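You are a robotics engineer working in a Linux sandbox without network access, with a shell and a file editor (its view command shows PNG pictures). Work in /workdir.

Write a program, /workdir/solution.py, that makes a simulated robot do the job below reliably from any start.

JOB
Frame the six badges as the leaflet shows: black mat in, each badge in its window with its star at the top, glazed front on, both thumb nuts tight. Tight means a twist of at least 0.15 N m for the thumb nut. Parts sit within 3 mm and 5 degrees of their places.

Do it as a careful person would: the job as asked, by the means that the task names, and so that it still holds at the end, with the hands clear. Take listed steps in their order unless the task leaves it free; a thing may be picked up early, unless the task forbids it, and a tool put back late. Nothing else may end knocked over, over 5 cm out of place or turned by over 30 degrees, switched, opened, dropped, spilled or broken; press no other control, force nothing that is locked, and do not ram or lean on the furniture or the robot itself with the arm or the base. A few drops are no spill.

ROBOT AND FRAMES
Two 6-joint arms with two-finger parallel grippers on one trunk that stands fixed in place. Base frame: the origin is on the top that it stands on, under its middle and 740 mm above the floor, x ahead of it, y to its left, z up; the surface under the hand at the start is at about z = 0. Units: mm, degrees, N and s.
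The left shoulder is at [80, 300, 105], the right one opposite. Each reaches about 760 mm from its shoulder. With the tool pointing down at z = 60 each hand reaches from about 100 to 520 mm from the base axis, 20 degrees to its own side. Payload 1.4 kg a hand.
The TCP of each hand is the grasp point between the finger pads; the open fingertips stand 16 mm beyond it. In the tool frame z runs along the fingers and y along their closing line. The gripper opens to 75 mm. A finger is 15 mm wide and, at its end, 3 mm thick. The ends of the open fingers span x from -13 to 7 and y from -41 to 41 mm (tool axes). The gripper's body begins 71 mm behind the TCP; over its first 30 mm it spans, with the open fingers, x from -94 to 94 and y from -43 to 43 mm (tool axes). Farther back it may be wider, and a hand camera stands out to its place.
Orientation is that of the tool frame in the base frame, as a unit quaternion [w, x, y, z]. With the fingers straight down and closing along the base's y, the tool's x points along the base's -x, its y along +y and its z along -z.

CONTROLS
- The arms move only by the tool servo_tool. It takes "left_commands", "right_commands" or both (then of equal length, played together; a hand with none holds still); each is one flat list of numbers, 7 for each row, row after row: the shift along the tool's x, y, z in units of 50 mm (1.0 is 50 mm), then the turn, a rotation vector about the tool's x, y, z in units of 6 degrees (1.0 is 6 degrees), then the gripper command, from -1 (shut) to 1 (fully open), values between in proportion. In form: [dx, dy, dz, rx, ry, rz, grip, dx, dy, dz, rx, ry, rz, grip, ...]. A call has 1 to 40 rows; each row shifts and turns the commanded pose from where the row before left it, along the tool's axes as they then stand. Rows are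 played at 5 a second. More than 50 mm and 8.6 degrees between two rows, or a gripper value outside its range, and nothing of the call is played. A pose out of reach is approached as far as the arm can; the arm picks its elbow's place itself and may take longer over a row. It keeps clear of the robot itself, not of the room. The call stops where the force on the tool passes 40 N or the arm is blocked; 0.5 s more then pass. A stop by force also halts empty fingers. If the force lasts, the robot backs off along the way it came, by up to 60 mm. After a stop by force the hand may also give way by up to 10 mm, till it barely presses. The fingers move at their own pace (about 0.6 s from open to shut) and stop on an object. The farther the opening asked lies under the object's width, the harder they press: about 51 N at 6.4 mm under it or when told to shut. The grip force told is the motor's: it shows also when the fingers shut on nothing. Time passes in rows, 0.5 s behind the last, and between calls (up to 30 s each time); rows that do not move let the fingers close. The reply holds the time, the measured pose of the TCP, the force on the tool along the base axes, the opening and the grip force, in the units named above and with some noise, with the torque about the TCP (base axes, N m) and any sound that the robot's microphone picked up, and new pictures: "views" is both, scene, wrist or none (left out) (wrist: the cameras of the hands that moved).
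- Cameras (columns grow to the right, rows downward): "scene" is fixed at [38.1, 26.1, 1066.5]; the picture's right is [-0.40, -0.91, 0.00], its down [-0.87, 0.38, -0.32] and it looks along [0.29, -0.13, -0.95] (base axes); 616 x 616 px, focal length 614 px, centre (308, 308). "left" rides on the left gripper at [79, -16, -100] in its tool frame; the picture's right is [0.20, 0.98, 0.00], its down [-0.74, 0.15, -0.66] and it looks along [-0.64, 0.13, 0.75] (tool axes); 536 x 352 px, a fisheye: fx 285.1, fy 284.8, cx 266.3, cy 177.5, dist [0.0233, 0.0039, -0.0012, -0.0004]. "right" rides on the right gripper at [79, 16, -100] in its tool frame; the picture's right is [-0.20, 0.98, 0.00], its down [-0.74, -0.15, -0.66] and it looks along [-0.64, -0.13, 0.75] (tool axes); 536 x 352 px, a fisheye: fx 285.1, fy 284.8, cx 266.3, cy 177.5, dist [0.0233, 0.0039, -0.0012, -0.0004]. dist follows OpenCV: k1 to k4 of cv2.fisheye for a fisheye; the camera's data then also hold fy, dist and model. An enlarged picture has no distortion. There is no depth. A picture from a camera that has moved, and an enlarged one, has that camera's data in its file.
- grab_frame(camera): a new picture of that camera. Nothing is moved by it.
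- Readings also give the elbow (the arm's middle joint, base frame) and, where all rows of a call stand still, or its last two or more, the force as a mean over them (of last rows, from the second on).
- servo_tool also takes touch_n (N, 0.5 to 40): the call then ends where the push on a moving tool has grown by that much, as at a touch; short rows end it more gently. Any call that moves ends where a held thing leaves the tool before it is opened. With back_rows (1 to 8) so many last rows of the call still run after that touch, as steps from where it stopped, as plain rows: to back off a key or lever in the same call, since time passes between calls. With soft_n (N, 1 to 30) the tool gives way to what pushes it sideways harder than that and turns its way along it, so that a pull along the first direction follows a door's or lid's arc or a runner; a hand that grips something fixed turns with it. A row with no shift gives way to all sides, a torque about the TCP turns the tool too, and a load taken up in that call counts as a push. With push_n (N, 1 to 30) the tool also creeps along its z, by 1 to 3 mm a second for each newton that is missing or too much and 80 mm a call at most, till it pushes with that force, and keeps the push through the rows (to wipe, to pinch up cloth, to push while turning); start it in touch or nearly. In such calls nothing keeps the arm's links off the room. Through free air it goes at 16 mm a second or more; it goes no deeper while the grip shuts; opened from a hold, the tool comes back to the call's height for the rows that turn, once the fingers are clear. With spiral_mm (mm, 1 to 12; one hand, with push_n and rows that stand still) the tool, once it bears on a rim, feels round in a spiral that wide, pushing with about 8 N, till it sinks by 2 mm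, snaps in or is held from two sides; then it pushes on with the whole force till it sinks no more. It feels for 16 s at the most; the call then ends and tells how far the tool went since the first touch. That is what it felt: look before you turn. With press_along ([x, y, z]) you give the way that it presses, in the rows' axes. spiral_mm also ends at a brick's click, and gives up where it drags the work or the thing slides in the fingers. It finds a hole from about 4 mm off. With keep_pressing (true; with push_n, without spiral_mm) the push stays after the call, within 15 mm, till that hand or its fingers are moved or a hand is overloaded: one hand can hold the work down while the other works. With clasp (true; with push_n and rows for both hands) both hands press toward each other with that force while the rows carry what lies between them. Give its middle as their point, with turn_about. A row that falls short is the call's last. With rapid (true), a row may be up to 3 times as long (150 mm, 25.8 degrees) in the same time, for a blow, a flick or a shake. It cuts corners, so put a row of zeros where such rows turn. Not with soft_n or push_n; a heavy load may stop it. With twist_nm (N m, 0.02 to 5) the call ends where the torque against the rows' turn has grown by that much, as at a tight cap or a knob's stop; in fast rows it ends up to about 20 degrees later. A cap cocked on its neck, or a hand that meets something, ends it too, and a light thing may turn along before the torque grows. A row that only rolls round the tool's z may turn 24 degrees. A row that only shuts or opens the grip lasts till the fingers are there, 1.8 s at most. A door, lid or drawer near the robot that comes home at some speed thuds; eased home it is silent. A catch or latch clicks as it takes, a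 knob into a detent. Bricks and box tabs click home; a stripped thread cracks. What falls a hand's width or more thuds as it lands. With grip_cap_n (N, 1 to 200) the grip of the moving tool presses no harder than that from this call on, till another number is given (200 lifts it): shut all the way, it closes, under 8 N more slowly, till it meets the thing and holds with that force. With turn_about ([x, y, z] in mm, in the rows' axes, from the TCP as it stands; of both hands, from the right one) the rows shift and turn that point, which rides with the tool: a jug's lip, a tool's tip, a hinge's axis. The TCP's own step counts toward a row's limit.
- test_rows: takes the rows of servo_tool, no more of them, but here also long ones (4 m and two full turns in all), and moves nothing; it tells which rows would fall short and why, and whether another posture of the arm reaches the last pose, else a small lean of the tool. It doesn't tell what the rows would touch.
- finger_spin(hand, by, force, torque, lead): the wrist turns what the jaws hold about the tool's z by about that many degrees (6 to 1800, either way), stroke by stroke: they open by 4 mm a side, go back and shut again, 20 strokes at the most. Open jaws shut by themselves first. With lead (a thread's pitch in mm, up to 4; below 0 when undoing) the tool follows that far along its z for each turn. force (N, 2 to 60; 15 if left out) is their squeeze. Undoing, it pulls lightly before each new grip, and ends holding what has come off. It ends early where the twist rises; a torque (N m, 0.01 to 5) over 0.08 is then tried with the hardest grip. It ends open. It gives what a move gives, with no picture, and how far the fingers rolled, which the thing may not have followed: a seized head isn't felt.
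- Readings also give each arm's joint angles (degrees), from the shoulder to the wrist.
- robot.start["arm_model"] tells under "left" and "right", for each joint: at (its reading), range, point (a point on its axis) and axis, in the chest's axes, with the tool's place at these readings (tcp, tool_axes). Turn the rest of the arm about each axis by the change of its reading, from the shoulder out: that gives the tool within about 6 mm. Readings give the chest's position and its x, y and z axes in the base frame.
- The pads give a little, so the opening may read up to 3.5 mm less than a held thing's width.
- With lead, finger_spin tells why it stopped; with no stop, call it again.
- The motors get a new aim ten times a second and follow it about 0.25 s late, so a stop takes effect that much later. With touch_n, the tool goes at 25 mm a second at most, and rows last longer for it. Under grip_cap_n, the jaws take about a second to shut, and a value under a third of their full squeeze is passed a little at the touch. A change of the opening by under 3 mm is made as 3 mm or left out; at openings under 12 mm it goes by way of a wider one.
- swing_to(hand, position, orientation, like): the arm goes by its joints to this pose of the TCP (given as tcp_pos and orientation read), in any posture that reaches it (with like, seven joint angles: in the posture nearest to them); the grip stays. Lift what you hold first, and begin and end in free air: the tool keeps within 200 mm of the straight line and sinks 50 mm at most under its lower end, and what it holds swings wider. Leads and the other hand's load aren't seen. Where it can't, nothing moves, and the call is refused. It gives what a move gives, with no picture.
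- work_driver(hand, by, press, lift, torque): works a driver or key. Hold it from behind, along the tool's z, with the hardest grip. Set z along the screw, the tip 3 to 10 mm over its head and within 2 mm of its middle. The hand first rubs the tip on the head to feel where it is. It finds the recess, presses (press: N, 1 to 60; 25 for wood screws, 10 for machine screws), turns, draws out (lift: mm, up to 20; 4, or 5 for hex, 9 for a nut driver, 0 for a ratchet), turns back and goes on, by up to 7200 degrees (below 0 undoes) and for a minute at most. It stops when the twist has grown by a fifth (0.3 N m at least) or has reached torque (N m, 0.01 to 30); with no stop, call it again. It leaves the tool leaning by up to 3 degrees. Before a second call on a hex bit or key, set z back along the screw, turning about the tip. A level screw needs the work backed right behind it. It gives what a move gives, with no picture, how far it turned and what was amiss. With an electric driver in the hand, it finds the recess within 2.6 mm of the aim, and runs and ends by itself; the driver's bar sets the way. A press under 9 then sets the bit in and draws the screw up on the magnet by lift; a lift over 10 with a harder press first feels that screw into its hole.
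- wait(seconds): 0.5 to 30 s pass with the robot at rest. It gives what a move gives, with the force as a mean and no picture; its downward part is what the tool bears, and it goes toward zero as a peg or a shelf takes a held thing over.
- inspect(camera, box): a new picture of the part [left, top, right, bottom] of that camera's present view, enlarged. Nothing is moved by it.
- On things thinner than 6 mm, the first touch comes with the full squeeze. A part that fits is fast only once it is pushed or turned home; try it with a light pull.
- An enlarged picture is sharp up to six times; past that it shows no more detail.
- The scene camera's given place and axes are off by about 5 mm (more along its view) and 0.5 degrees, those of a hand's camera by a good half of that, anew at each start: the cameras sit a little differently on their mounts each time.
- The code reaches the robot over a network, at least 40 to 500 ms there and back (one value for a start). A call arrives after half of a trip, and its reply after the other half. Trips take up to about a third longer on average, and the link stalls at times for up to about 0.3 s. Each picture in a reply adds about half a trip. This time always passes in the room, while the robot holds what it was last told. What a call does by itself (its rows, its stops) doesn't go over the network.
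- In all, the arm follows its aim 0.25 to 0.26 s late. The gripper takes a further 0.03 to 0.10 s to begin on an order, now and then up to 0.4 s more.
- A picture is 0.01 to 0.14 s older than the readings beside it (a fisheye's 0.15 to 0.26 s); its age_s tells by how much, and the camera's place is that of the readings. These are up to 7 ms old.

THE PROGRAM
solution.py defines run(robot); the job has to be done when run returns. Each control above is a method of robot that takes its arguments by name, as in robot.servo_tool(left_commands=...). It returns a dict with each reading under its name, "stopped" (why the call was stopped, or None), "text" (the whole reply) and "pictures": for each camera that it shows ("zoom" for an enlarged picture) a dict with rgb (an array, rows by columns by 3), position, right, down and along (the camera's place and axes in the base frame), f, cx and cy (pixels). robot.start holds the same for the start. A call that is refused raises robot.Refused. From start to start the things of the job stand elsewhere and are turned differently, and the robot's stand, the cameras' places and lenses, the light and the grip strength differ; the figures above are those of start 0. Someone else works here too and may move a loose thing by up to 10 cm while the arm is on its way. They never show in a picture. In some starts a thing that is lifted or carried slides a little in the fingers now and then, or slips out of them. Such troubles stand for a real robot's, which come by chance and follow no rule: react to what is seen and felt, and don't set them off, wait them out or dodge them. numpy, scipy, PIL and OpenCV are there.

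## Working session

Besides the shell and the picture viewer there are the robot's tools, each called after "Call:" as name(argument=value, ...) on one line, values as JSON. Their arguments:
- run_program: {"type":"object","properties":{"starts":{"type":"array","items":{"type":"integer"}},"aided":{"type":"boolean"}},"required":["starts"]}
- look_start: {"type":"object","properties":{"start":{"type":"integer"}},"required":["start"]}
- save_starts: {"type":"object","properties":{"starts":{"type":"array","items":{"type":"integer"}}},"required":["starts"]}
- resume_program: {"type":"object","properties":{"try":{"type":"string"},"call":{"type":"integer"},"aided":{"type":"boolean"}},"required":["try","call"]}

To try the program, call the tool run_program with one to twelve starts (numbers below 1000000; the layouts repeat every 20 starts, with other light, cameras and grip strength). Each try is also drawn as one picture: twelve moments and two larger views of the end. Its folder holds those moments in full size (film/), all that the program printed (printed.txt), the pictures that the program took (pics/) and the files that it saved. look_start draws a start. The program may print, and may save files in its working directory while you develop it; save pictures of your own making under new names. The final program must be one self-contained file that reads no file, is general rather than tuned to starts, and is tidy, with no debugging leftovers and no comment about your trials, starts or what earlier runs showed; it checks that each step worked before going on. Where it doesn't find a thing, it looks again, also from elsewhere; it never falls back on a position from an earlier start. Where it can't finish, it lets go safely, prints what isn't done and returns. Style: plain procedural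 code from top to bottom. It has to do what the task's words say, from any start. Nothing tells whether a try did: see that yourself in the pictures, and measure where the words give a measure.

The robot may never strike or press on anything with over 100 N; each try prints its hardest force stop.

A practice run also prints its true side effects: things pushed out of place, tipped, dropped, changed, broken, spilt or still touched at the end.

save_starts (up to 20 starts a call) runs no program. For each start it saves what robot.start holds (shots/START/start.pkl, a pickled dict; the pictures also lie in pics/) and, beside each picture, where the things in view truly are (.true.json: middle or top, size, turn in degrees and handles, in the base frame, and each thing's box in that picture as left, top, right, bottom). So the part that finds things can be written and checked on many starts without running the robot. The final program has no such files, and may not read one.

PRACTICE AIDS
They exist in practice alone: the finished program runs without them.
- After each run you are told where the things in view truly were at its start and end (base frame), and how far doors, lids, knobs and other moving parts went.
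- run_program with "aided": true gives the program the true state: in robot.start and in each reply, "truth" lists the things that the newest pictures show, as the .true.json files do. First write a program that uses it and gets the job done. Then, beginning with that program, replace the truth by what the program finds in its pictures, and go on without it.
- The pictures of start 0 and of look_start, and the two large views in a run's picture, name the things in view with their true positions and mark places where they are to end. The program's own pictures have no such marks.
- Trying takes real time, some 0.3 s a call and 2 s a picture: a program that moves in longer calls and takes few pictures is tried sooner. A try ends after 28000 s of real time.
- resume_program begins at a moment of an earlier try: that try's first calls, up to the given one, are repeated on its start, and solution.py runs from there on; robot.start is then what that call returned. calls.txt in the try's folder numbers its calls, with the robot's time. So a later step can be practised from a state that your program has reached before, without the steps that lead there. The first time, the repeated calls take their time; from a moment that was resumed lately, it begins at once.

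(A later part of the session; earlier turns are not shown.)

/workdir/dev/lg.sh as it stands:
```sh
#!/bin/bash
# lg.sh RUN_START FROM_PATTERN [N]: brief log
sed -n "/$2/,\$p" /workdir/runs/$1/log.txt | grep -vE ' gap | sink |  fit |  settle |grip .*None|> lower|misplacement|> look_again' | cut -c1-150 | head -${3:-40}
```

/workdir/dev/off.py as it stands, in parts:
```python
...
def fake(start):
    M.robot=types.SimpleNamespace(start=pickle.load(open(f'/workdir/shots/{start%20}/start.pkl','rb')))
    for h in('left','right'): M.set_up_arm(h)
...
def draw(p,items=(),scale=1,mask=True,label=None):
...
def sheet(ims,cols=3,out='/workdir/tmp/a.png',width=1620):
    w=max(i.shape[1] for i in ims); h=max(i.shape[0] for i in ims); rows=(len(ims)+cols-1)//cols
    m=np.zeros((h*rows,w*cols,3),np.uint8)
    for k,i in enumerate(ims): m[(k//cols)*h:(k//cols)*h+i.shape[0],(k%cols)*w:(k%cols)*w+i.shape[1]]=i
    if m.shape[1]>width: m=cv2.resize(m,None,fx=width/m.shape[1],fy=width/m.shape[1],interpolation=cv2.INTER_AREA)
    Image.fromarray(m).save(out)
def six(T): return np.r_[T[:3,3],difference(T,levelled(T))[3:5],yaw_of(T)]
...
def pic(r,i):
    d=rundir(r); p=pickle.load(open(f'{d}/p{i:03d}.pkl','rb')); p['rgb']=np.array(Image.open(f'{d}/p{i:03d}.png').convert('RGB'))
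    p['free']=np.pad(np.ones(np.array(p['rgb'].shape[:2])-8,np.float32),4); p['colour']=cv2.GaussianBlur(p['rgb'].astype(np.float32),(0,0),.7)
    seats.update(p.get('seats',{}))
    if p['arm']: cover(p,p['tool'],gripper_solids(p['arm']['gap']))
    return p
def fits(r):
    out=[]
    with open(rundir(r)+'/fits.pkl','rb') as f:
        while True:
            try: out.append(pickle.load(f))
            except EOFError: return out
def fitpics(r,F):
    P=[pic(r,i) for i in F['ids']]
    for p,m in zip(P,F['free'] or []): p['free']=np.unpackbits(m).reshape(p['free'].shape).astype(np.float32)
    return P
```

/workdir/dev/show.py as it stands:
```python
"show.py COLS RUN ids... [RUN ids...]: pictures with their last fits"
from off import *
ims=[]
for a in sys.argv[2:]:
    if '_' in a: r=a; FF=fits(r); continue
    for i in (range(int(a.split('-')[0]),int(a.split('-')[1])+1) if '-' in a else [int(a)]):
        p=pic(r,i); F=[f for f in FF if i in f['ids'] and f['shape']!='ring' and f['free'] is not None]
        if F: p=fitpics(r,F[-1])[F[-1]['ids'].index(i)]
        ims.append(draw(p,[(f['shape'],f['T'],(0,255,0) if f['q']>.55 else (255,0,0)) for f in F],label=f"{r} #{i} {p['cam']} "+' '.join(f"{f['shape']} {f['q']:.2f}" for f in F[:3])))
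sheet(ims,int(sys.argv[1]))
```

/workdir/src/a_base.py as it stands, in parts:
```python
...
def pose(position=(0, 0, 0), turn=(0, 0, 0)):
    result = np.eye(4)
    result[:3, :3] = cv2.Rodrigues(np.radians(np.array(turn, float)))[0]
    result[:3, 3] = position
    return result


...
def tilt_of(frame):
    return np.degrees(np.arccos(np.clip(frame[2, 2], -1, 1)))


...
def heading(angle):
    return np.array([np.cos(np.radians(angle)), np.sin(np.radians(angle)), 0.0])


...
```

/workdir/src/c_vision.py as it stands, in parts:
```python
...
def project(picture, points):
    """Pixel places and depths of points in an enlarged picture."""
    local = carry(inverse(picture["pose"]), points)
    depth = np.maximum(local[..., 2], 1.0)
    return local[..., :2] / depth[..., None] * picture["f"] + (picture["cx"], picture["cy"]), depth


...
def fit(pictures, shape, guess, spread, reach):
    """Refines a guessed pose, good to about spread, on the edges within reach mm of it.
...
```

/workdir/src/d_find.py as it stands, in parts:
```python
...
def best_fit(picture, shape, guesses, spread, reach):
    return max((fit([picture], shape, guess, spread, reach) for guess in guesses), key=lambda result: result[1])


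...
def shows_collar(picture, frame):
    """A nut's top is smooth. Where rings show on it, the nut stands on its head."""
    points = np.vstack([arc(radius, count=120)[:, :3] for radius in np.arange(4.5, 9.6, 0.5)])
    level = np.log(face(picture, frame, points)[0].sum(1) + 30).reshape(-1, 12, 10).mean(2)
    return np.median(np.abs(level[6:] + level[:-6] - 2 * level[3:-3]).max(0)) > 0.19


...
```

```bash
cd /workdir; cat dev/off.py dev/ed.py; cat dev/t57.py; ls runs | tail -30; dev/lg.sh 037_start153 '.' 400 | tail -150 | cut -c1-220
```

```text
"offline helpers: loads the program's parts"
import sys,os,glob,pickle,types,json,time
import numpy as np, cv2
from PIL import Image
np.set_printoptions(linewidth=200,suppress=True,precision=2)
M=types.ModuleType('M')
for f in sorted(glob.glob('/workdir/src/[a-z]_*.py')): exec(compile(open(f).read(),f,'exec'),M.__dict__)
globals().update({k:v for k,v in M.__dict__.items() if not k.startswith('__') and k!='robot'})
def fake(start):
    M.robot=types.SimpleNamespace(start=pickle.load(open(f'/workdir/shots/{start%20}/start.pkl','rb')))
    for h in('left','right'): M.set_up_arm(h)
def oldlog(run):
    "pictures of the early experiments"
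    out={}; fake(int(run.split('start')[1]))
    for e in pickle.load(open(run+'/log.pkl','rb')):
        p=dict(e['pic']); p['rgb']=np.array(Image.open(f"{run}/{e['name']}.png").convert('RGB'))
        if 'dist' in p: continue
        p['pose']=camera_pose(p); p['free']=np.pad(np.ones(np.array(p['rgb'].shape[:2])-8,np.float32),4)
        p['colour']=cv2.GaussianBlur(p['rgb'].astype(np.float32),(0,0),.7); p['cam']=h=e['cam']
        if h!='scene':
            p['gap']=e['read'][h+'_finger_gap']; p['tool']=p['pose']@inverse(arms[h]['mount']); cover(p,p['tool'],gripper_solids(p['gap']))
            p['joints']=unchain(h,p['tool'],np.array(e['read'][h+'_joint angles'])[JOINTS])
        out[e['name']]=p
    return out
def draw(p,items=(),scale=1,mask=True,label=None):
    im=cv2.resize(p['rgb'],None,fx=scale,fy=scale,interpolation=cv2.INTER_CUBIC)
    if mask:
        m=cv2.resize(p['free'],None,fx=scale,fy=scale,interpolation=cv2.INTER_NEAREST).astype(np.uint8)
        im[cv2.morphologyEx(m,cv2.MORPH_GRADIENT,np.ones((2,2),np.uint8))>0]=(0,255,255)
    for it in items:
        shape,T=it[:2]; col=it[2] if len(it)>2 else (0,255,0)
        e=outline(shape,carry(inverse(T),p['pose'][:3,3])); u,d=project(p,carry(T,e[:,:3]))
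        for a in (u+.5)*scale-.5:
            if np.abs(a).max()<1e4: cv2.circle(im,(int(round(a[0])),int(round(a[1]))),1,col,-1)
    if label: cv2.putText(im,label,(4,16),0,.5,(0,0,0),3); cv2.putText(im,label,(4,16),0,.5,(255,255,255),1)
    return im
def sheet(ims,cols=3,out='/workdir/tmp/a.png',width=1620):
    w=max(i.shape[1] for i in ims); h=max(i.shape[0] for i in ims); rows=(len(ims)+cols-1)//cols
    m=np.zeros((h*rows,w*cols,3),np.uint8)
    for k,i in enumerate(ims): m[(k//cols)*h:(k//cols)*h+i.shape[0],(k%cols)*w:(k%cols)*w+i.shape[1]]=i
    if m.shape[1]>width: m=cv2.resize(m,None,fx=width/m.shape[1],fy=width/m.shape[1],interpolation=cv2.INTER_AREA)
    Image.fromarray(m).save(out)
def six(T): return np.r_[T[:3,3],difference(T,levelled(T))[3:5],yaw_of(T)]
def bundle(views,shape,model,x0,reach=1.0):
    "views: (picture, pose); model(x, eye) -> edges. Fits the shape's parameters with all poses free."
    x=np.array(x0,float); Ts=[T for _,T in views]
    for it in range(4):
        A=[];b=[];res=[]
        for i,(p,_) in enumerate(views):
            T=Ts[i]; eye=carry(inverse(T),p['pose'][:3,3]); e=model(x,eye)
            pl,n,sh,c=find_edges(p,marking(p['colour'],shape),carry(T,e[:,:3]),e[:,3:]@T[:3,:3].T,reach if it<2 else reach/2); ok=sh&(c>.1)
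            f=lambda d,x:((project(p,carry(moved(T,d[:3],d[3:]),model(x,eye)[ok,:3]))[0]-pl[ok])*n[ok]).sum(1)
            d=least_squares(lambda d:np.r_[f(d,x),d*.05],np.zeros(6),loss='cauchy',f_scale=.4).x; r=f(d,x); w=1/np.sqrt(1+(r/.4)**2)
            Jd=np.array([(f(d+k*1e-3,x)-r)/1e-3 for k in np.eye(6)]).T*w[:,None]; Jx=np.array([(f(d,x+k*1e-3)-r)/1e-3 for k in np.eye(len(x))]).T*w[:,None]
            Jx=Jx-Jd@np.linalg.solve(Jd.T@Jd+.0025*np.eye(6),Jd.T@Jx); A.append(Jx); b.append(r*w); res.append(r); Ts[i]=moved(T,d[:3],d[3:])
        A=np.vstack(A); b=np.concatenate(b); H=A.T@A+1e-2*np.eye(len(x)); x=x-np.linalg.solve(H,A.T@b)
        print(x,'+-',np.sqrt(np.diag(np.linalg.inv(H)))*.5,'med res',np.median(np.abs(np.concatenate(res))).round(3))
    return x,Ts
def rundir(r):
    r=str(r); return r if os.path.isdir(r) else sorted(glob.glob(f'/workdir/runs/{r}*' if '_' not in r else '/workdir/runs/'+r.replace('_','_start') if 'start' not in r else '/workdir/runs/'+r))[-1]
def pic(r,i):
    d=rundir(r); p=pickle.load(open(f'{d}/p{i:03d}.pkl','rb')); p['rgb']=np.array(Image.open(f'{d}/p{i:03d}.png').convert('RGB'))
    p['free']=np.pad(np.ones(np.array(p['rgb'].shape[:2])-8,np.float32),4); p['colour']=cv2.GaussianBlur(p['rgb'].astype(np.float32),(0,0),.7)
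    seats.update(p.get('seats',{}))
    if p['arm']: cover(p,p['tool'],gripper_solids(p['arm']['gap']))
    return p
def fits(r):
    out=[]
    with open(rundir(r)+'/fits.pkl','rb') as f:
        while True:
            try: out.append(pickle.load(f))
            except EOFError: return out
def fitpics(r,F):
    P=[pic(r,i) for i in F['ids']]
    for p,m in zip(P,F['free'] or []): p['free']=np.unpackbits(m).reshape(p['free'].shape).astype(np.float32)
    return P
def sub(p, old, new, count=1):
    s=open(p).read(); assert old in s, (p, old); open(p,'w').write(s.replace(old,new,count))
def between(p, a, b, new):
    s=open(p).read(); i=s.index(a); j=s.index(b,i) if b else len(s); open(p,'w').write(s[:i]+new+s[j:])
A,B,C,D,H,F,G=['/workdir/src/'+n+'.py' for n in 'a_base b_motion c_vision d_find e_handle f_steps g_run'.split()]
import glob,re,numpy as np
np.set_printoptions(linewidth=220,suppress=True,precision=2)
def vec(s): return np.array([float(x) for x in s.split()])
rows=[]
for r in sorted(glob.glob('/workdir/runs/03[4567]_start*')):
    L=open(r+'/log.txt').read().split('\n'); off=None
    for i,l in enumerate(L):
        if 'find_stud [' in l: off=vec(re.search(r'\[([^\]]*)\]$',l)[1]); n=0; zs=[]
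        if 'watch_nut [' in l:
            w=vec(re.search(r'watch_nut \[([^\]]*)\]',l)[1]); n+=1; zs.append(round(w[2],1))
            if i+2<len(L) and re.search(r'gap \w+ (29|28|30)',L[i+1]):
                hand=re.search(r'gap (\w+)',L[i+1])[1]
                m=re.search(r'err \[([^\]]*)\]',L[i+2]); drift=vec(m[1]) if m else np.zeros(6)
                nxt='\n'.join(L[i+3:i+9]); ok='not on its stud' not in nxt
                m=re.search(r'fit \[\d+\] nut \[[^\]]*\] d \[([^\]]*)\] q (\S+)',nxt)
                free=[x for x in L[i-6:i] if ' nut [' in x][0]; ids=re.search(r'fit \[(\d+)\]',free)[1]; t=vec(re.search(r'nut \[([^\]]*)\]',free)[1])[3:5]
                rows.append((ok,r[-12:],ids,hand,n,w-off,off[:2],drift[:3],t,vec(m[1])[2]+3 if m else None,zs))
for r in sorted(rows,key=lambda r:r[5][2]): print('ok  ' if r[0] else 'FAIL',*r[1:])
035_start118
035_start119
036_start121
036_start122
036_start123
036_start124
036_start125
036_start126
036_start127
036_start129
036_start131
036_start132
036_start133
036_start138
037_start140
037_start141
037_start142
037_start143
037_start144
037_start145
037_start147
037_start149
037_start151
037_start152
037_start153
037_start157
038_start153
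039_start153
040_start153
041_start153
[557 1354s]   spot 166 nut False 
[557 1354s] > search nut
[560 1364s]   spot 167 nut True [298.37 -50.6   52.37   0.24   1.06  -0.16]
[560 1364s]   choose_grasp nut [289.45 -44.01  54.5   -0.43  -0.12   2.02] True -> right [   0.     -0.      7.    127.28 -127.28  -45.  ]
[560 1364s] > pick_up right nut [   0.     -0.      7.    127.28 -127.28  -45.  ]
[563 1372s]   spot 168 nut False 
[563 1372s] > search nut
[566 1381s]   spot 169 nut True [300.37 -51.36  50.64   0.28   0.98  -0.68]
[566 1381s]   choose_grasp nut [289.45 -44.01  54.5   -0.43  -0.12   2.02] True -> right [  -0.      0.      7.     90.   -155.88  120.  ]
[566 1381s] > pick_up right nut [  -0.      0.      7.     90.   -155.88  120.  ]
[569 1390s]   spot 170 nut False 
[569 1390s] > search nut
[572 1400s]   spot 171 nut True [299.   -49.91  51.22   0.36   0.99  -0.73]
[572 1400s]   choose_grasp nut [289.45 -44.01  54.5   -0.43  -0.12   2.02] True -> right [  -0.     -0.      7.    127.28  127.28 -135.  ]
[572 1400s] > pick_up right nut [  -0.     -0.      7.    127.28  127.28 -135.  ]
[575 1405s]   spot 172 nut False 
[575 1405s] > search nut
[578 1412s]   spot 173 nut True [298.66 -49.71  51.12   0.29   1.09  -0.35]
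[578 1412s]   choose_grasp nut [289.45 -44.01  54.5   -0.43  -0.12   2.02] True -> right [  -0.     -0.      7.     46.59  173.87 -105.  ]
[578 1412s] > pick_up right nut [  -0.     -0.      7.     46.59  173.87 -105.  ]
[581 1419s]   spot 174 nut False 
[581 1419s] > search nut
[584 1426s]   spot 175 nut True [300.13 -51.32  50.9    0.29   0.95  -0.51]
[584 1426s]   choose_grasp nut [289.45 -44.01  54.5   -0.43  -0.12   2.02] True -> right [ -0.   0.   7. 180.  -0. 180.]
[584 1426s] > pick_up right nut [ -0.   0.   7. 180.  -0. 180.]
[587 1433s]   spot 176 nut False 
[587 1433s] > search nut
[590 1443s]   spot 177 nut True [298.83 -49.92  50.96   0.32   1.01  -0.28]
[590 1443s]   choose_grasp nut [289.45 -44.01  54.5   -0.43  -0.12   2.02] True -> right [   0.     -0.      7.     46.59 -173.87  -75.  ]
[590 1443s] > pick_up right nut [   0.     -0.      7.     46.59 -173.87  -75.  ]
[593 1450s]   spot 178 nut False 
[593 1450s] > search nut
[596 1459s]   spot 179 nut True [300.29 -51.4   51.17   0.31   0.95  -0.31]
[596 1459s]   choose_grasp nut [289.45 -44.01  54.5   -0.43  -0.12   2.02] True -> right [ -0.     0.     7.   155.88 -90.   150.  ]
[596 1459s] > pick_up right nut [ -0.     0.     7.   155.88 -90.   150.  ]
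[599 1467s]   spot 180 nut False 
[599 1467s] > search nut
[602 1477s]   spot 181 nut True [298.37 -49.91  51.89   0.32   0.98  -0.21]
[602 1477s] XX start_nut the nut could not be picked up
[602 1477s] == checkpoint mishap5 real 2507
[603 1480s] > find_box_again True
[606 1488s]   spot 182 front True [284.65  60.56  41.57  -0.01   0.22   1.41]
[606 1488s] > put_nut right nut
[611 1504s] > start_nut right nut
[611 1504s]   choose_grasp nut [289.46 -44.07  54.33  -0.39  -0.05   1.83] True -> right [   0.     -0.      7.    127.28 -127.28  -45.  ]
[611 1504s] > pick_up right nut [   0.     -0.      7.    127.28 -127.28  -45.  ]
[614 1509s]   spot 185 nut False 
[614 1509s] > search nut
[617 1519s]   spot 186 nut True [300.22 -51.5   51.58   0.33   1.05  -0.3 ]
[617 1519s]   choose_grasp nut [289.46 -44.07  54.33  -0.39  -0.05   1.83] True -> right [  -0.      0.      7.     90.   -155.88  120.  ]
[617 1519s] > pick_up right nut [  -0.      0.      7.     90.   -155.88  120.  ]
[620 1527s]   spot 187 nut False 
[620 1527s] > search nut
[623 1538s]   spot 188 nut True [298.37 -50.19  51.57   0.45   1.06  -0.36]
[623 1538s]   choose_grasp nut [289.46 -44.07  54.33  -0.39  -0.05   1.83] True -> right [  -0.     -0.      7.    127.28  127.28 -135.  ]
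[623 1538s] > pick_up right nut [  -0.     -0.      7.    127.28  127.28 -135.  ]
[626 1543s]   spot 189 nut False 
[626 1543s] > search nut
[629 1550s]   spot 190 nut True [298.65 -49.98  51.35   0.27   1.03  -0.36]
[629 1550s]   choose_grasp nut [289.46 -44.07  54.33  -0.39  -0.05   1.83] True -> right [  -0.     -0.      7.     46.59  173.87 -105.  ]
[629 1550s] > pick_up right nut [  -0.     -0.      7.     46.59  173.87 -105.  ]
[632 1556s]   spot 191 nut False 
[632 1556s] > search nut
[635 1563s]   spot 192 nut True [300.83 -51.03  49.84   0.35   0.93  -0.72]
[635 1563s]   choose_grasp nut [289.46 -44.07  54.33  -0.39  -0.05   1.83] True -> right [ -0.   0.   7. 180.  -0. 180.]
[635 1563s] > pick_up right nut [ -0.   0.   7. 180.  -0. 180.]
[638 1570s]   spot 193 nut False 
[638 1570s] > search nut
[641 1580s]   spot 194 nut True [298.74 -49.73  50.59   0.31   1.02  -0.44]
[641 1580s]   choose_grasp nut [289.46 -44.07  54.33  -0.39  -0.05   1.83] True -> right [   0.     -0.      7.     46.59 -173.87  -75.  ]
[641 1580s] > pick_up right nut [   0.     -0.      7.     46.59 -173.87  -75.  ]
[644 1588s]   spot 195 nut False 
[644 1588s] > search nut
[647 1596s]   spot 196 nut True [300.05 -51.14  51.24   0.33   0.89  -0.38]
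[647 1596s]   choose_grasp nut [289.46 -44.07  54.33  -0.39  -0.05   1.83] True -> right [ -0.     0.     7.   155.88 -90.   150.  ]
[647 1596s] > pick_up right nut [ -0.     0.     7.   155.88 -90.   150.  ]
[650 1604s]   spot 197 nut False 
[650 1604s] > search nut
[653 1614s]   spot 198 nut True [298.57 -50.22  51.87   0.28   1.07  -0.33]
[653 1614s]   choose_grasp nut [289.46 -44.07  54.33  -0.39  -0.05   1.83] True -> right [   0.     -0.      7.    127.28 -127.28  -45.  ]
[653 1614s] > pick_up right nut [   0.     -0.      7.    127.28 -127.28  -45.  ]
[656 1623s]   spot 199 nut False 
[656 1623s] > search nut
[659 1633s]   spot 200 nut True [300.04 -51.2   51.18   0.37   0.93  -0.15]
[659 1633s] XX start_nut the nut could not be picked up
[659 1633s] == checkpoint mishap6 real 2714
[660 1636s] > find_box_again True
[663 1644s]   spot 201 front True [284.54  60.26  41.47  -0.02   0.07   1.23]
[663 1644s] > put_nut right nut
[668 1660s] > start_nut right nut
[668 1660s]   choose_grasp nut [289.48 -44.    54.43  -0.37  -0.09   1.97] True -> right [  -0.      0.      7.     90.   -155.88  120.  ]
[668 1660s] > pick_up right nut [  -0.      0.      7.     90.   -155.88  120.  ]
[671 1670s]   spot 204 nut False 
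[671 1670s] > search nut
[674 1681s]   spot 205 nut True [298.56 -49.97  51.43   0.23   1.12  -0.32]
[674 1681s]   choose_grasp nut [289.48 -44.    54.43  -0.37  -0.09   1.97] True -> right [  -0.     -0.      7.    127.28  127.28 -135.  ]
[674 1681s] > pick_up right nut [  -0.     -0.      7.    127.28  127.28 -135.  ]
[677 1686s]   spot 206 nut False 
[677 1686s] > search nut
[680 1693s]   spot 207 nut True [298.66 -49.77  52.78   0.42   1.11  -0.2 ]
[680 1693s]   choose_grasp nut [289.48 -44.    54.43  -0.37  -0.09   1.97] True -> right [  -0.     -0.      7.     46.59  173.87 -105.  ]
[680 1693s] > pick_up right nut [  -0.     -0.      7.     46.59  173.87 -105.  ]
[683 1699s]   spot 208 nut False 
[683 1699s] > search nut
[686 1706s]   spot 209 nut True [300.55 -51.21  51.94   0.32   1.04  -0.27]
[686 1706s]   choose_grasp nut [289.48 -44.    54.43  -0.37  -0.09   1.97] True -> right [ -0.   0.   7. 180.  -0. 180.]
[686 1706s] > pick_up right nut [ -0.   0.   7. 180.  -0. 180.]
[689 1713s]   spot 210 nut False 
[689 1713s] > search nut
[692 1722s]   spot 211 nut True [299.38 -50.17  51.99   0.33   0.91  -0.79]
[692 1722s]   choose_grasp nut [289.48 -44.    54.43  -0.37  -0.09   1.97] True -> right [   0.     -0.      7.     46.59 -173.87  -75.  ]
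[692 1722s] > pick_up right nut [   0.     -0.      7.     46.59 -173.87  -75.  ]
[695 1729s]   spot 212 nut False 
[695 1729s] > search nut
[698 1740s]   spot 213 nut True [299.99 -51.55  51.47   0.27   1.01  -0.34]
[698 1740s]   choose_grasp nut [289.48 -44.    54.43  -0.37  -0.09   1.97] True -> right [ -0.     0.     7.   155.88 -90.   150.  ]
[698 1740s] > pick_up right nut [ -0.     0.     7.   155.88 -90.   150.  ]
[701 1748s]   spot 214 nut False 
[701 1748s] > search nut
[704 1757s]   spot 215 nut True [298.92 -49.84  50.9    0.27   0.94  -0.88]
[704 1757s]   choose_grasp nut [289.48 -44.    54.43  -0.37  -0.09   1.97] True -> right [   0.     -0.      7.    127.28 -127.28  -45.  ]
[704 1757s] > pick_up right nut [   0.     -0.      7.    127.28 -127.28  -45.  ]
[707 1765s]   spot 216 nut False 
[707 1765s] > search nut
[710 1776s]   spot 217 nut True [299.34 -51.36  52.18   0.27   1.06  -0.23]
[710 1776s]   choose_grasp nut [289.48 -44.    54.43  -0.37  -0.09   1.97] True -> right [  -0.      0.      7.     90.   -155.88  120.  ]
[710 1776s] > pick_up right nut [  -0.      0.      7.     90.   -155.88  120.  ]
[713 1785s]   spot 218 nut False 
[713 1785s] > search nut
[716 1796s]   spot 219 nut True [299.03 -49.79  50.99   0.47   1.02  -0.97]
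[716 1796s] XX start_nut the nut could not be picked up
[716 1796s] == checkpoint mishap7 real 2950
[717 1800s] > find_box_again True
[720 1808s]   spot 220 front True [284.53  60.25  41.68   0.06   0.27   1.44]
[720 1808s] > put_nut right nut
[725 1824s] > start_nut right nut
[725 1824s]   choose_grasp nut [289.38 -44.21  54.34  -0.44  -0.1    1.97] True -> right [  -0.     -0.      7.    127.28  127.28 -135.  ]
[725 1824s] > pick_up right nut [  -0.     -0.      7.    127.28  127.28 -135.  ]
[728 1831s]   spot 223 nut False 
[728 1831s] > search nut
[731 1838s]   spot 224 nut True [299.62 -49.73  51.59   0.28   0.97  -0.85]
[731 1838s]   choose_grasp nut [289.38 -44.21  54.34  -0.44  -0.1    1.97] True -> right [  -0.     -0.      7.     46.59  173.87 -105.  ]
[731 1838s] > pick_up right nut [  -0.     -0.      7.     46.59  173.87 -105.  ]
[734 1844s]   spot 225 nut False 
[734 1844s] > search nut
[737 1852s]   spot 226 nut True [299.82 -51.74  51.77   0.29   0.95  -0.3 ]
[737 1852s]   choose_grasp nut [289.38 -44.21  54.34  -0.44  -0.1    1.97] True -> right [ -0.   0.   7. 180.  -0. 180.]
[737 1852s] > pick_up right nut [ -0.   0.   7. 180.  -0. 180.]
[740 1859s]   spot 227 nut False 
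[740 1859s] > search nut
```

```bash
cd /workdir/dev; python3 show.py 4 037_153 130-137
```

```text
(no output)
```

View /workdir/tmp/a.png

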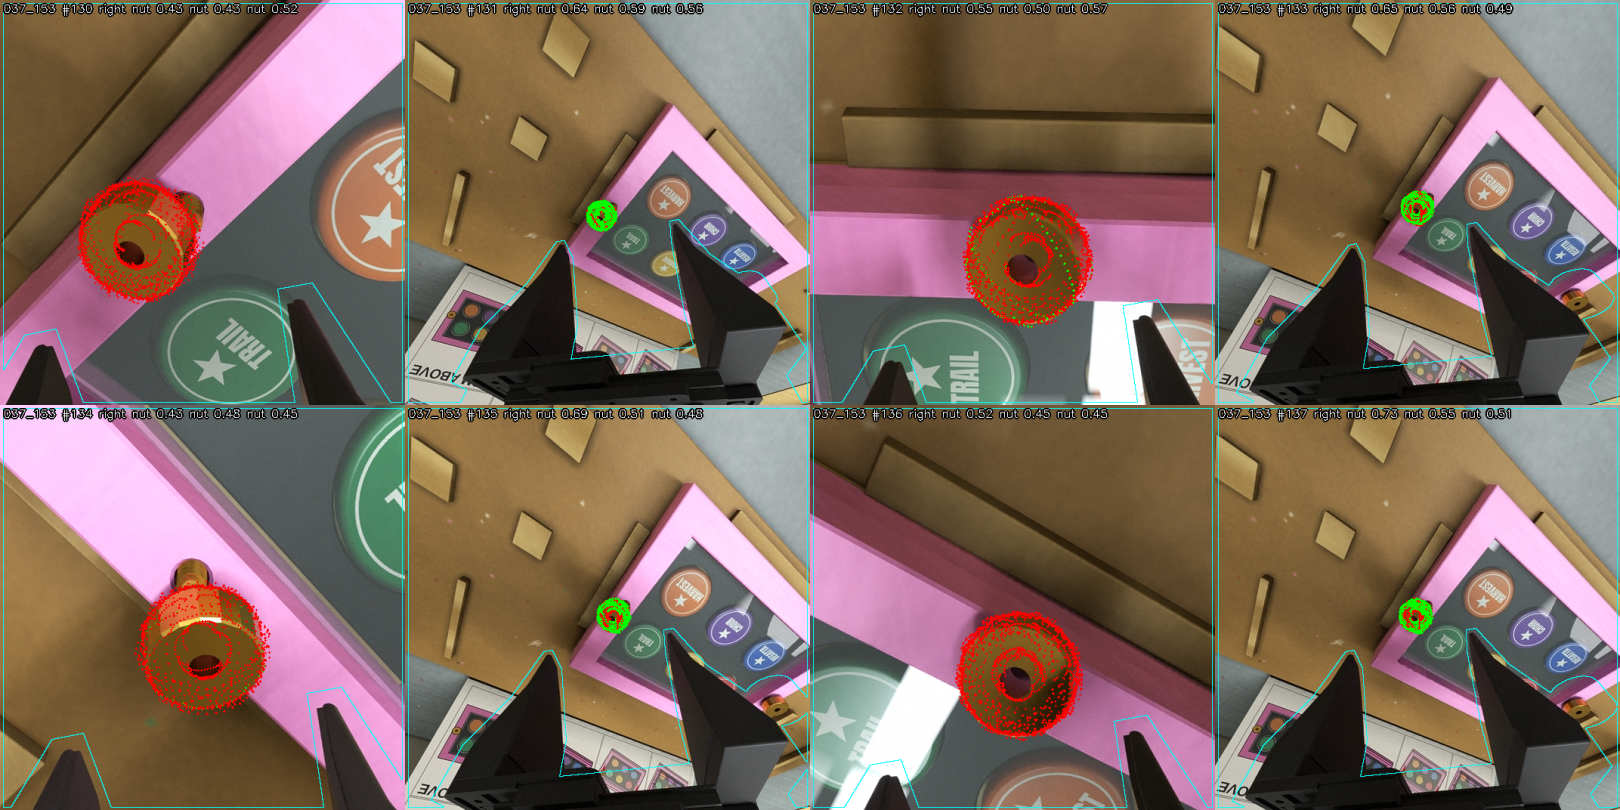

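```bash
cd /workdir/dev; cat > t63.py <<'E'
from off import *
fake(153)
F=fits('037_153')
ims=[]
for i in range(130,146):
    p=pic('037_153',i)
    fs=[f for f in F if f['ids']==[i] and f['shape']=='nut']
    if not fs: continue
    f=fs[0]; guess,spread=f['guess'],f['spread']
    frame,share=fit([p],'nut',guess,spread,5)
    middle = frame @ pose((0, 0, -5)) if share > 0.4 else guess
    out=[]
    best=None
    for tilt in (22,44,90):
        gs=[middle @ pose(turn=tilt * heading(angle)) @ pose((0, 0, 5)) for angle in range(0,360,30)]
        T,q=best_fit(p,'nut',gs,(*spread[:3],3,3,15),4)
        out.append(f'{tilt}: q{q:.2f} tilt {tilt_of(T):.0f}')
        if best is None or q>best[1]: best=(T,q)
    print(i,f'{share:.2f}',shows_collar(p,frame),out,six(best[0]))
    ims.append(draw(p,[('nut',best[0])],label=f'{i} {best[1]:.2f}'))
sheet(ims[:8],4)
E
python3 t63.py
```

```text
130 0.40 False ['22: q0.93 tilt 16', '44: q0.52 tilt 43', '90: q0.50 tilt 91'] [298.44 -53.39  57.5    6.91  14.56  26.49]
131 0.64 False ['22: q0.93 tilt 17', '44: q0.73 tilt 44', '90: q0.77 tilt 88'] [299.57 -50.37  55.24   6.62  15.14 -17.91]
132 0.55 False ['22: q0.91 tilt 17', '44: q0.57 tilt 45', '90: q0.53 tilt 88'] [298.97 -50.66  57.98   7.39  15.54   6.97]
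133 0.65 False ['22: q0.92 tilt 18', '44: q0.69 tilt 42', '90: q0.74 tilt 94'] [300.05 -52.49  52.97  11.63  13.67  13.64]
134 0.43 False ['22: q0.93 tilt 16', '44: q0.48 tilt 44', '90: q0.57 tilt 90'] [297.91 -48.85  57.78   6.88  14.63  27.7 ]
135 0.69 False ['22: q0.95 tilt 17', '44: q0.69 tilt 42', '90: q0.68 tilt 86'] [298.06 -51.25  54.3    7.66  15.   -22.04]
136 0.52 False ['22: q0.73 tilt 18', '44: q0.45 tilt 43', '90: q0.52 tilt 88'] [299.07 -48.99  54.5    1.88  18.17  -4.74]
137 0.73 False ['22: q0.94 tilt 18', '44: q0.66 tilt 43', '90: q0.71 tilt 86'] [300.22 -52.17  53.02  11.71  13.7   14.95]
138 0.42 False ['22: q0.93 tilt 16', '44: q0.47 tilt 43', '90: q0.48 tilt 88'] [298.5  -50.86  57.31   7.48  14.59   3.7 ]
139 0.66 False ['22: q0.92 tilt 18', '44: q0.69 tilt 42', '90: q0.73 tilt 86'] [298.1  -51.02  54.03   9.54  14.94  -4.54]
140 0.35 False ['22: q0.89 tilt 16', '44: q0.48 tilt 42', '90: q0.52 tilt 91'] [297.51 -47.34  57.06   7.35  14.22  25.43]
141 0.70 False ['22: q0.90 tilt 17', '44: q0.69 tilt 43', '90: q0.64 tilt 93'] [298.36 -50.97  53.02   9.77  14.5   -4.16]
142 0.37 False ['22: q0.92 tilt 16', '44: q0.46 tilt 43', '90: q0.50 tilt 92'] [297.76 -49.78  57.32   7.48  14.04  50.39]
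143 0.64 False ['22: q0.93 tilt 18', '44: q0.65 tilt 42', '90: q0.67 tilt 93'] [298.5  -50.72  53.17  11.51  13.92  16.82]
144 0.52 False ['22: q0.92 tilt 18', '44: q0.59 tilt 44', '90: q0.51 tilt 91'] [298.62 -50.89  57.62   7.49  16.03 -13.49]
145 0.69 False ['22: q0.93 tilt 18', '44: q0.68 tilt 42', '90: q0.68 tilt 93'] [299.52 -52.51  53.79   9.69  14.99  -1.27]
```

View /workdir/tmp/a.png

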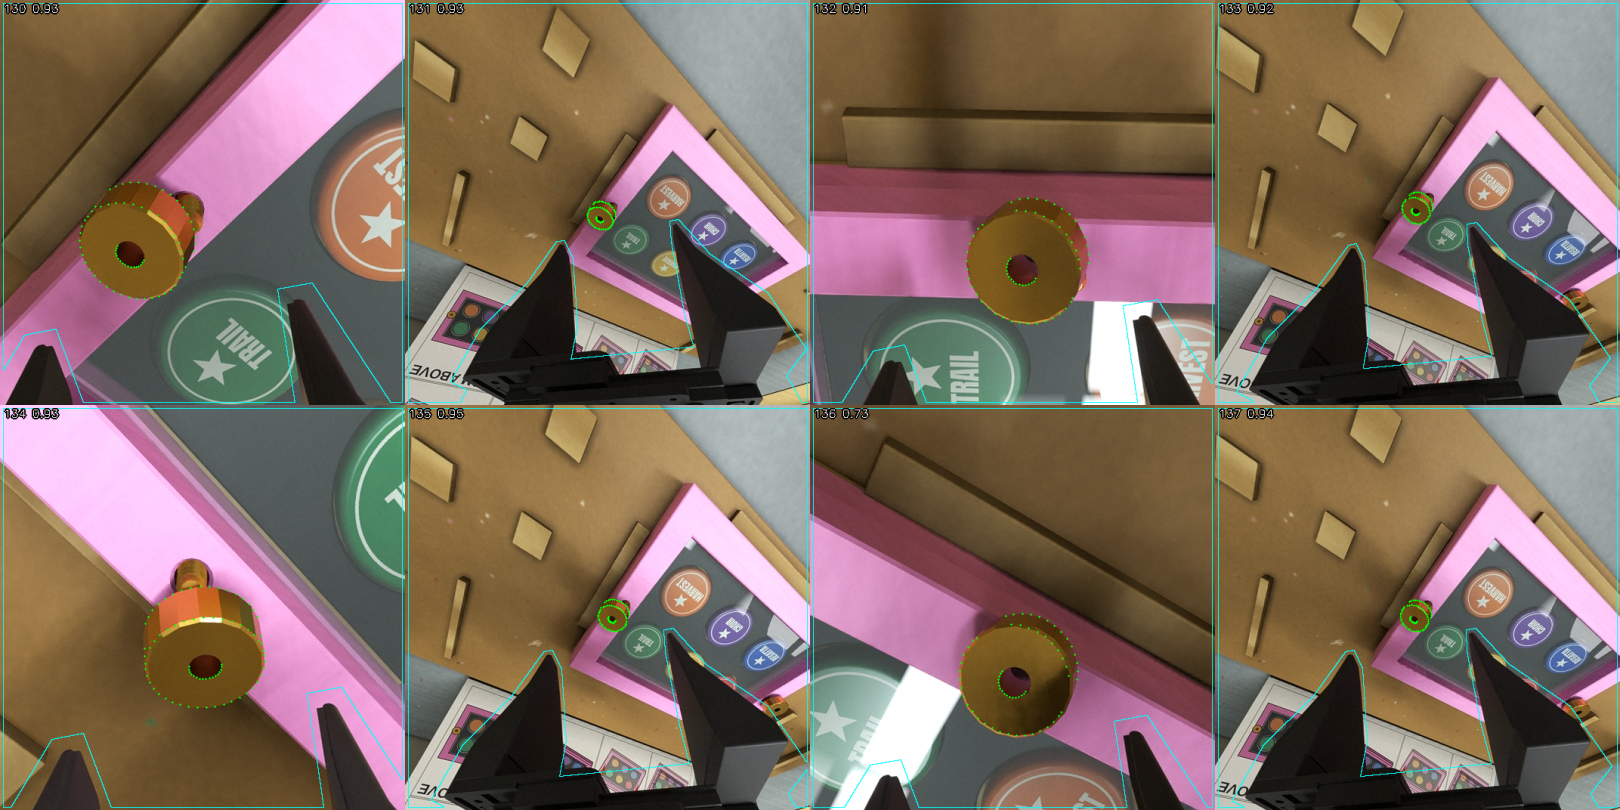

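```bash
cd /workdir/dev; cat x10.py; nproc; cat > t64.py <<'E'
from off import *
import multiprocessing as mp
def job(r):
    fake(int(r.split('start')[1]))
    F=fits(r); out=[]
    for k,f in enumerate(F):
        if f['shape']=='nut' and f['reach']==5 and f['spread'][5]==6 and 0.2<f['q']<0.88:
            if out and out[-1][1]==f['ids'][0] and len([o for o in out if o[1]==f['ids'][0]])>=3: continue
            p=fitpics(r,f)[0]; frame,share=f['T'],f['q']; spread=f['spread']
            middle = frame @ pose((0, 0, -5)) if share > 0.4 else f['guess']
            gs=[middle @ pose(turn=22 * heading(angle)) @ pose((0, 0, 5)) for angle in range(0,360,30)]
            T,q=best_fit(p,'nut',gs,(*spread[:3],3,3,15),4)
            out.append((r[-12:],f['ids'][0],round(share,2),round(q,2),round(tilt_of(T)),q>max(.78,share+.08),six(T)[:3]))
    return out
runs=[r for r in sorted(glob.glob('/workdir/runs/03[4567]_start*')) if '153' not in r]
with mp.Pool(4) as P: res=sum(P.map(job,runs),[])
print(len(res))
for o in res:
    if o[5] or o[2]>.55: print(*o)
E
time python3 t64.py 2>&1 | tail -120
```

```text
# release experiments: resumed right after the last watch_nut
CASES = {153: ('037_start153', 124, 'mishap2', 'right nut'), 142: ('037_start142', 130, 'mishap1', 'right nut'), 140: ('037_start140', 79, 'mishap1', 'left nut'), 132: ('036_start132', 82, 'mishap1', 'left nut')}
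def take_up(real):
    global robot
    run_, n, tag, name = CASES[int(_os.getcwd().split('start')[-1].split('_')[0])]
    st = _pk.load(open(f'/workdir/runs/{run_}/state_{tag}.pkl', 'rb')); p = _pk.load(open(f'/workdir/runs/{run_}/p{n:03d}.pkl', 'rb'))
    first = real.start; robot = _wrap_robot(real); robot.start = st['start']; arms.update(st['arms']); hand = p['cam']; arms[hand] = p['arm']; things.update(p['things']); seats.update(p['seats'])
    arms[OTHER[hand]]['parked'] = True
    return hand, name
def observe(hand, name, direction):
    "the other hand looks low along direction"
    other = OTHER[hand]; c = place_of(name)[:3, 3]
    for back in (170, 150, 130, 110, 190):
        goal = hand_pose(np.r_[(c - heading(direction) * back)[:2], 75], direction, 32)
        if solve(other, goal, 5) is not None: break
    else: print('no observer pose'); return
    if np.linalg.norm(difference(goal, tool(other))[:3]) > 40: go_over(other, goal)
    return look(other, c + block((-20, 20), (-20, 20), (-14, 20)))
def run(real):
    try:
        hand, name = take_up(real); t0 = tool(hand); T = things['nut']
        _time.sleep(.55)
        set_gap(hand, 29); print('opened', _D['clock'], difference(tool(hand), t0))
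        arms[hand]['held'] = None
        look_over(hand, 'nut', T, 12); t1 = tool(hand)
        for k in range(5):
            sink(hand, tool(hand)[2, 3] + 4.4, 4); print(difference(tool(hand), t1))
            look_over(hand, 'nut', T, 12)
    except Exception: print(_tb.format_exc()[-900:])
2
/034_start93 117 0.76 0.0 23 False [-0.55 -2.86  1.49]
/034_start93 118 0.79 0.81 21 False [ 146.96 -102.13    4.31]
/034_start93 119 0.78 0.53 20 False [ 146.05 -105.49   17.48]
/034_start93 138 0.8 0.63 19 False [141.33   1.13  12.32]
/034_start93 148 0.77 0.56 20 False [142.47 -91.39  12.47]
/034_start93 162 0.73 0.71 18 False [ 320.15 -106.14   49.83]
/034_start93 175 0.75 0.63 25 False [ 371.61 -115.84   14.41]
/034_start93 181 0.62 0.0 21 False [ 2.44  2.14 -7.39]
/034_start93 182 0.66 0.0 20 False [-2.51 -4.05  4.4 ]
/034_start93 183 0.76 0.58 18 False [144.84 100.85  16.98]
/034_start93 184 0.83 0.62 19 False [143.07 101.34  13.07]
/034_start94 97 0.87 0.7 18 False [274.92 268.34  21.24]
/034_start94 100 0.8 0.68 24 False [355.16 219.83  15.7 ]
/034_start94 105 0.74 0.63 21 False [445.5  196.66  13.33]
/034_start94 109 0.65 0.0 25 False [ 4.31  4.33 -4.31]
/034_start94 110 0.62 0.0 24 False [ 4.62 -2.12 -7.  ]
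/034_start94 111 0.79 0.77 21 False [ 203.95 -105.97    4.44]
/034_start95 167 0.67 0.66 22 False [371.6  210.96  16.63]
/034_start95 174 0.63 0.0 25 False [ 1.8   1.07 -1.25]
/034_start95 175 0.62 0.0 25 False [ 0.11 -0.87  0.33]
/034_start95 176 0.84 0.96 21 True [ 196.12 -102.32    8.37]
/034_start95 177 0.83 0.57 17 False [ 198.26 -100.73   13.63]
/034_start95 198 0.81 0.62 16 False [191.83   0.66  13.95]
/034_start95 209 0.77 0.61 19 False [201.16 -78.08  13.29]
035_start100 109 0.82 0.85 15 False [277.38 220.54  22.89]
035_start100 112 0.79 0.54 21 False [201.9    6.32  12.42]
035_start105 131 0.8 0.59 19 False [283.41 370.09  23.36]
035_start108 75 0.86 0.58 21 False [277.6  355.93  20.11]
035_start108 109 0.83 0.58 18 False [193.84   3.29  13.82]
035_start110 118 0.74 0.54 22 False [198.17   2.12  16.72]
035_start112 118 0.83 0.63 20 False [199.67  -3.76  12.55]
035_start114 128 0.83 0.55 21 False [191.24  -2.81  11.92]
035_start114 137 0.82 0.62 19 False [191.98  -4.73  13.22]
035_start115 125 0.83 0.56 20 False [200.87  -2.32  11.7 ]
035_start116 75 0.82 0.53 20 False [270.94 270.    22.14]
035_start116 109 0.82 0.59 17 False [193.4    3.54  13.86]
035_start117 71 0.8 0.62 20 False [281.99 355.99  18.62]
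035_start117 106 0.83 0.58 19 False [194.41  -4.56  12.83]
035_start117 120 0.38 0.83 21 True [362.82  83.09  59.33]
035_start117 130 0.47 0.83 22 True [366.91  83.55  52.5 ]
035_start117 140 0.5 0.81 22 True [367.07  81.9   50.83]
035_start117 147 0.63 0.56 20 False [105.69 -33.11  25.35]
035_start117 148 0.85 0.55 19 False [100.16 -46.61  15.37]
035_start117 149 0.77 0.63 18 False [104.81 -49.66  12.92]
035_start118 99 0.81 0.68 18 False [278.18 363.13  24.64]
035_start118 100 0.85 0.58 21 False [281.16 366.69  19.63]
035_start118 144 0.83 0.61 18 False [191.94   3.97  13.01]
035_start119 83 0.83 0.81 17 False [272.95 258.9   22.  ]
035_start119 121 0.82 0.61 21 False [191.48   0.12  12.67]
036_start121 81 0.82 0.49 19 False [241.97 292.61  20.91]
036_start121 120 0.82 0.61 20 False [141.18  -2.62  13.22]
036_start122 119 0.79 0.57 21 False [309.6  350.72  21.18]
036_start122 122 0.77 0.77 20 False [345.35 347.45  23.56]
036_start122 126 0.75 0.57 23 False [342.26 343.35  23.82]
036_start122 128 0.64 0.0 23 False [ 6.51 -1.1  -8.04]
036_start122 129 0.67 0.0 25 False [-5.39 -1.74  6.87]
036_start122 130 0.81 0.91 21 True [205.32 -97.01   7.29]
036_start122 131 0.82 0.63 20 False [204.1  -97.53  11.87]
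036_start124 100 0.87 0.56 18 False [280.47 271.77  21.19]
036_start124 135 0.82 0.57 20 False [194.19   3.59   9.05]
036_start125 104 0.79 0.61 20 False [282.15 330.51  23.06]
036_start125 139 0.7 0.66 19 False [367.98 263.7   31.43]
036_start125 142 0.74 0.68 21 False [282.85 411.49  17.63]
036_start126 107 0.76 0.79 17 False [290.16 210.31  25.72]
036_start126 110 0.78 0.53 20 False [197.59  -3.11  12.53]
036_start127 115 0.82 0.62 20 False [148.31   0.06  17.02]
036_start129 113 0.87 0.78 20 False [264.64 463.55  18.58]
036_start131 113 0.82 0.61 20 False [144.46   0.74  12.89]
036_start132 73 0.83 0.58 19 False [289.07 345.21  22.35]
036_start132 91 0.36 0.81 23 True [327.39 187.46  18.73]
036_start132 91 0.42 0.78 23 True [326.87 187.6   20.21]
036_start132 91 0.37 0.81 24 True [327.8  187.43  17.44]
036_start132 93 0.45 0.79 23 True [328.4  189.43  17.11]
036_start132 97 0.64 0.85 24 True [326.76 188.34  19.88]
036_start132 98 0.56 0.82 24 True [326.8  190.41  22.39]
036_start132 104 0.64 0.62 20 False [329.47 194.71  24.74]
036_start132 105 0.8 0.59 23 False [326.27 190.82  23.33]
036_start132 108 0.72 0.0 23 False [ 1.73 -0.68 -8.27]
036_start132 109 0.77 0.0 24 False [-0.21 -0.86  0.52]
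036_start132 110 0.8 0.87 22 False [ 194.59 -105.11    5.59]
036_start132 111 0.83 0.63 17 False [ 195.16 -104.69   14.24]
036_start132 150 0.85 0.81 19 False [289.33 264.78  16.97]
036_start132 153 0.81 0.6 18 False [196.49  -0.21  10.31]
036_start132 166 0.76 0.56 22 False [346.21 -63.4   52.06]
036_start132 168 0.59 0.0 20 False [-0.53 -1.94 -2.4 ]
036_start132 169 0.58 0.0 20 False [-0.85 -2.61 -0.77]
036_start132 170 0.77 0.57 19 False [194.44  99.07  14.14]
036_start132 171 0.77 0.62 17 False [196.91  98.47  14.72]
036_start133 80 0.85 0.64 20 False [246.1  277.35  13.04]
036_start133 82 0.81 0.58 19 False [229.92 274.25  23.  ]
036_start133 123 0.82 0.64 21 False [149.73  -1.35  12.36]
036_start138 120 0.8 0.61 20 False [194.27   3.74  13.35]
037_start140 70 0.68 0.57 19 False [298.17 306.53  14.81]
037_start140 86 0.86 0.81 19 False [348.5  193.16  19.19]
037_start140 124 0.56 0.7 17 False [286.   235.66  36.64]
037_start140 128 0.86 0.76 20 False [287.22 232.22  29.85]
037_start140 134 0.81 0.57 19 False [198.95   4.59  14.15]
037_start141 114 0.61 0.71 17 False [241.18 200.7   35.92]
037_start141 118 0.83 0.62 21 False [149.06  -4.44  12.28]
037_start142 81 0.86 0.59 23 False [268.22 362.66  26.98]
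037_start142 121 0.84 0.55 19 False [189.51  -3.67  12.11]
037_start142 161 0.76 0.67 18 False [195.12 -79.28  10.52]
037_start142 165 0.66 0.66 21 False [174.68 -87.1   26.28]
037_start142 166 0.61 0.8 24 True [180.53 -94.48   0.47]
037_start142 170 0.76 0.53 23 False [ 181.99 -102.65   10.54]
037_start142 173 0.57 0.0 21 False [-3.72  5.18 -2.67]
037_start142 174 0.58 0.0 21 False [-4.43 -1.77  4.32]
037_start142 175 0.71 0.58 19 False [192.67 101.21  15.63]
037_start142 176 0.77 0.62 19 False [191.27  98.61  11.59]
037_start144 127 0.83 0.62 20 False [195.21  -0.37  11.96]
037_start147 83 0.79 0.7 21 False [269.36 356.64  34.15]
037_start147 121 0.78 0.52 19 False [157.73   3.72  13.37]
037_start149 84 0.79 0.66 22 False [292.85 405.87  16.95]
037_start149 126 0.64 0.65 20 False [379.92 247.06  31.99]
037_start149 128 0.79 0.73 20 False [378.07 249.81  33.36]
037_start151 81 0.82 0.55 20 False [240.48 362.32  23.59]
037_start151 118 0.82 0.62 20 False [146.27  -0.61  13.17]
037_start152 73 0.87 0.61 19 False [293.74 340.27  22.92]
037_start152 112 0.82 0.6 20 False [201.23  -1.25  11.84]
037_start157 109 0.82 0.6 20 False [195.91  -3.95  10.64]
real	1m50.151s
user	3m22.917s
sys	0m1.749s
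```

```bash
cd /workdir/dev; cat > t65.py <<'E'
from off import *
ims=[]
for r,i in (('034_95',176),('036_122',130),('037_142',166),('036_132',110),('035_100',109),('035_117',120),('036_132',97),('034_93',118)):
    fake(int(r.split('_')[1]))
    F=fits(r); f=[f for f in F if f['ids']==[i] and f['shape']=='nut' and f['reach']==5 and f['q']>.2][0]
    p=fitpics(r,f)[0]; frame,share=f['T'],f['q']; spread=f['spread']
    middle = frame @ pose((0, 0, -5)) if share > 0.4 else f['guess']
    gs=[middle @ pose(turn=22 * heading(angle)) @ pose((0, 0, 5)) for angle in range(0,360,30)]
    T,q=best_fit(p,'nut',gs,(*spread[:3],3,3,15),4)
    u=project(p,T[:3,3])[0]; d=project(p,T[:3,3])[1]; R=int(25*p['f']/d); s=400/(2*R)
    print(r,i,six(frame),six(T),'px/mm',p['f']/d)
    for items in ([],[('nut',T,(0,255,0)),('nut',frame,(255,0,0))]):
        im=draw(p,items,scale=s,mask=False); c=((u+.5)*s).astype(int)
        im=np.pad(im,((200,200),(200,200),(0,0)))[c[1]:c[1]+400,c[0]:c[0]+400].copy()
        cv2.putText(im,f'{r} {i} {share:.2f} {q:.2f}',(4,16),0,.5,(255,255,255),1); ims.append(im)
sheet(ims,4)
E
python3 t65.py
```

```text
034_95 176 [ 195.38 -103.12   10.91   -0.24    0.41    0.01] [ 196.12 -102.32    8.37    6.02  -20.4    16.54] px/mm 1.6764639115097966
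036_122 130 [204.12 -98.23  11.33  -0.24   0.52   0.06] [205.32 -97.01   7.29   5.02 -20.79  15.62] px/mm 1.6798398226776834
037_142 166 [176.14 -97.     5.13  -0.24  -0.09   2.72] [180.53 -94.48   0.47  -1.35  24.06  -4.84] px/mm 1.6008364409146174
036_132 110 [ 194.02 -105.83    8.56    0.59   -0.06   -0.41] [ 194.59 -105.11    5.59    6.62  -21.01   15.2 ] px/mm 1.7323772684171939
035_100 109 [277.09 220.24  22.15   0.31   0.61   0.4 ] [277.38 220.54  22.89  -8.79  12.45   4.88] px/mm 2.0197337928539616
035_117 120 [368.58  69.23  29.5   -0.57   0.08  -0.23] [369.1   70.22  31.46 -11.43 -18.49  -0.2 ] px/mm 2.1830580923324217
036_132 97 [327.78 184.88   8.1  178.2  -25.19  -8.05] [328.27 185.33  11.91 156.51 -20.49  -6.4 ] px/mm 11.085213940694674
034_93 118 [ 146.18 -102.58    7.06   -0.12    0.53   -0.28] [ 146.96 -102.13    4.31   20.64   -0.96   -6.2 ] px/mm 1.6874178588076014
```

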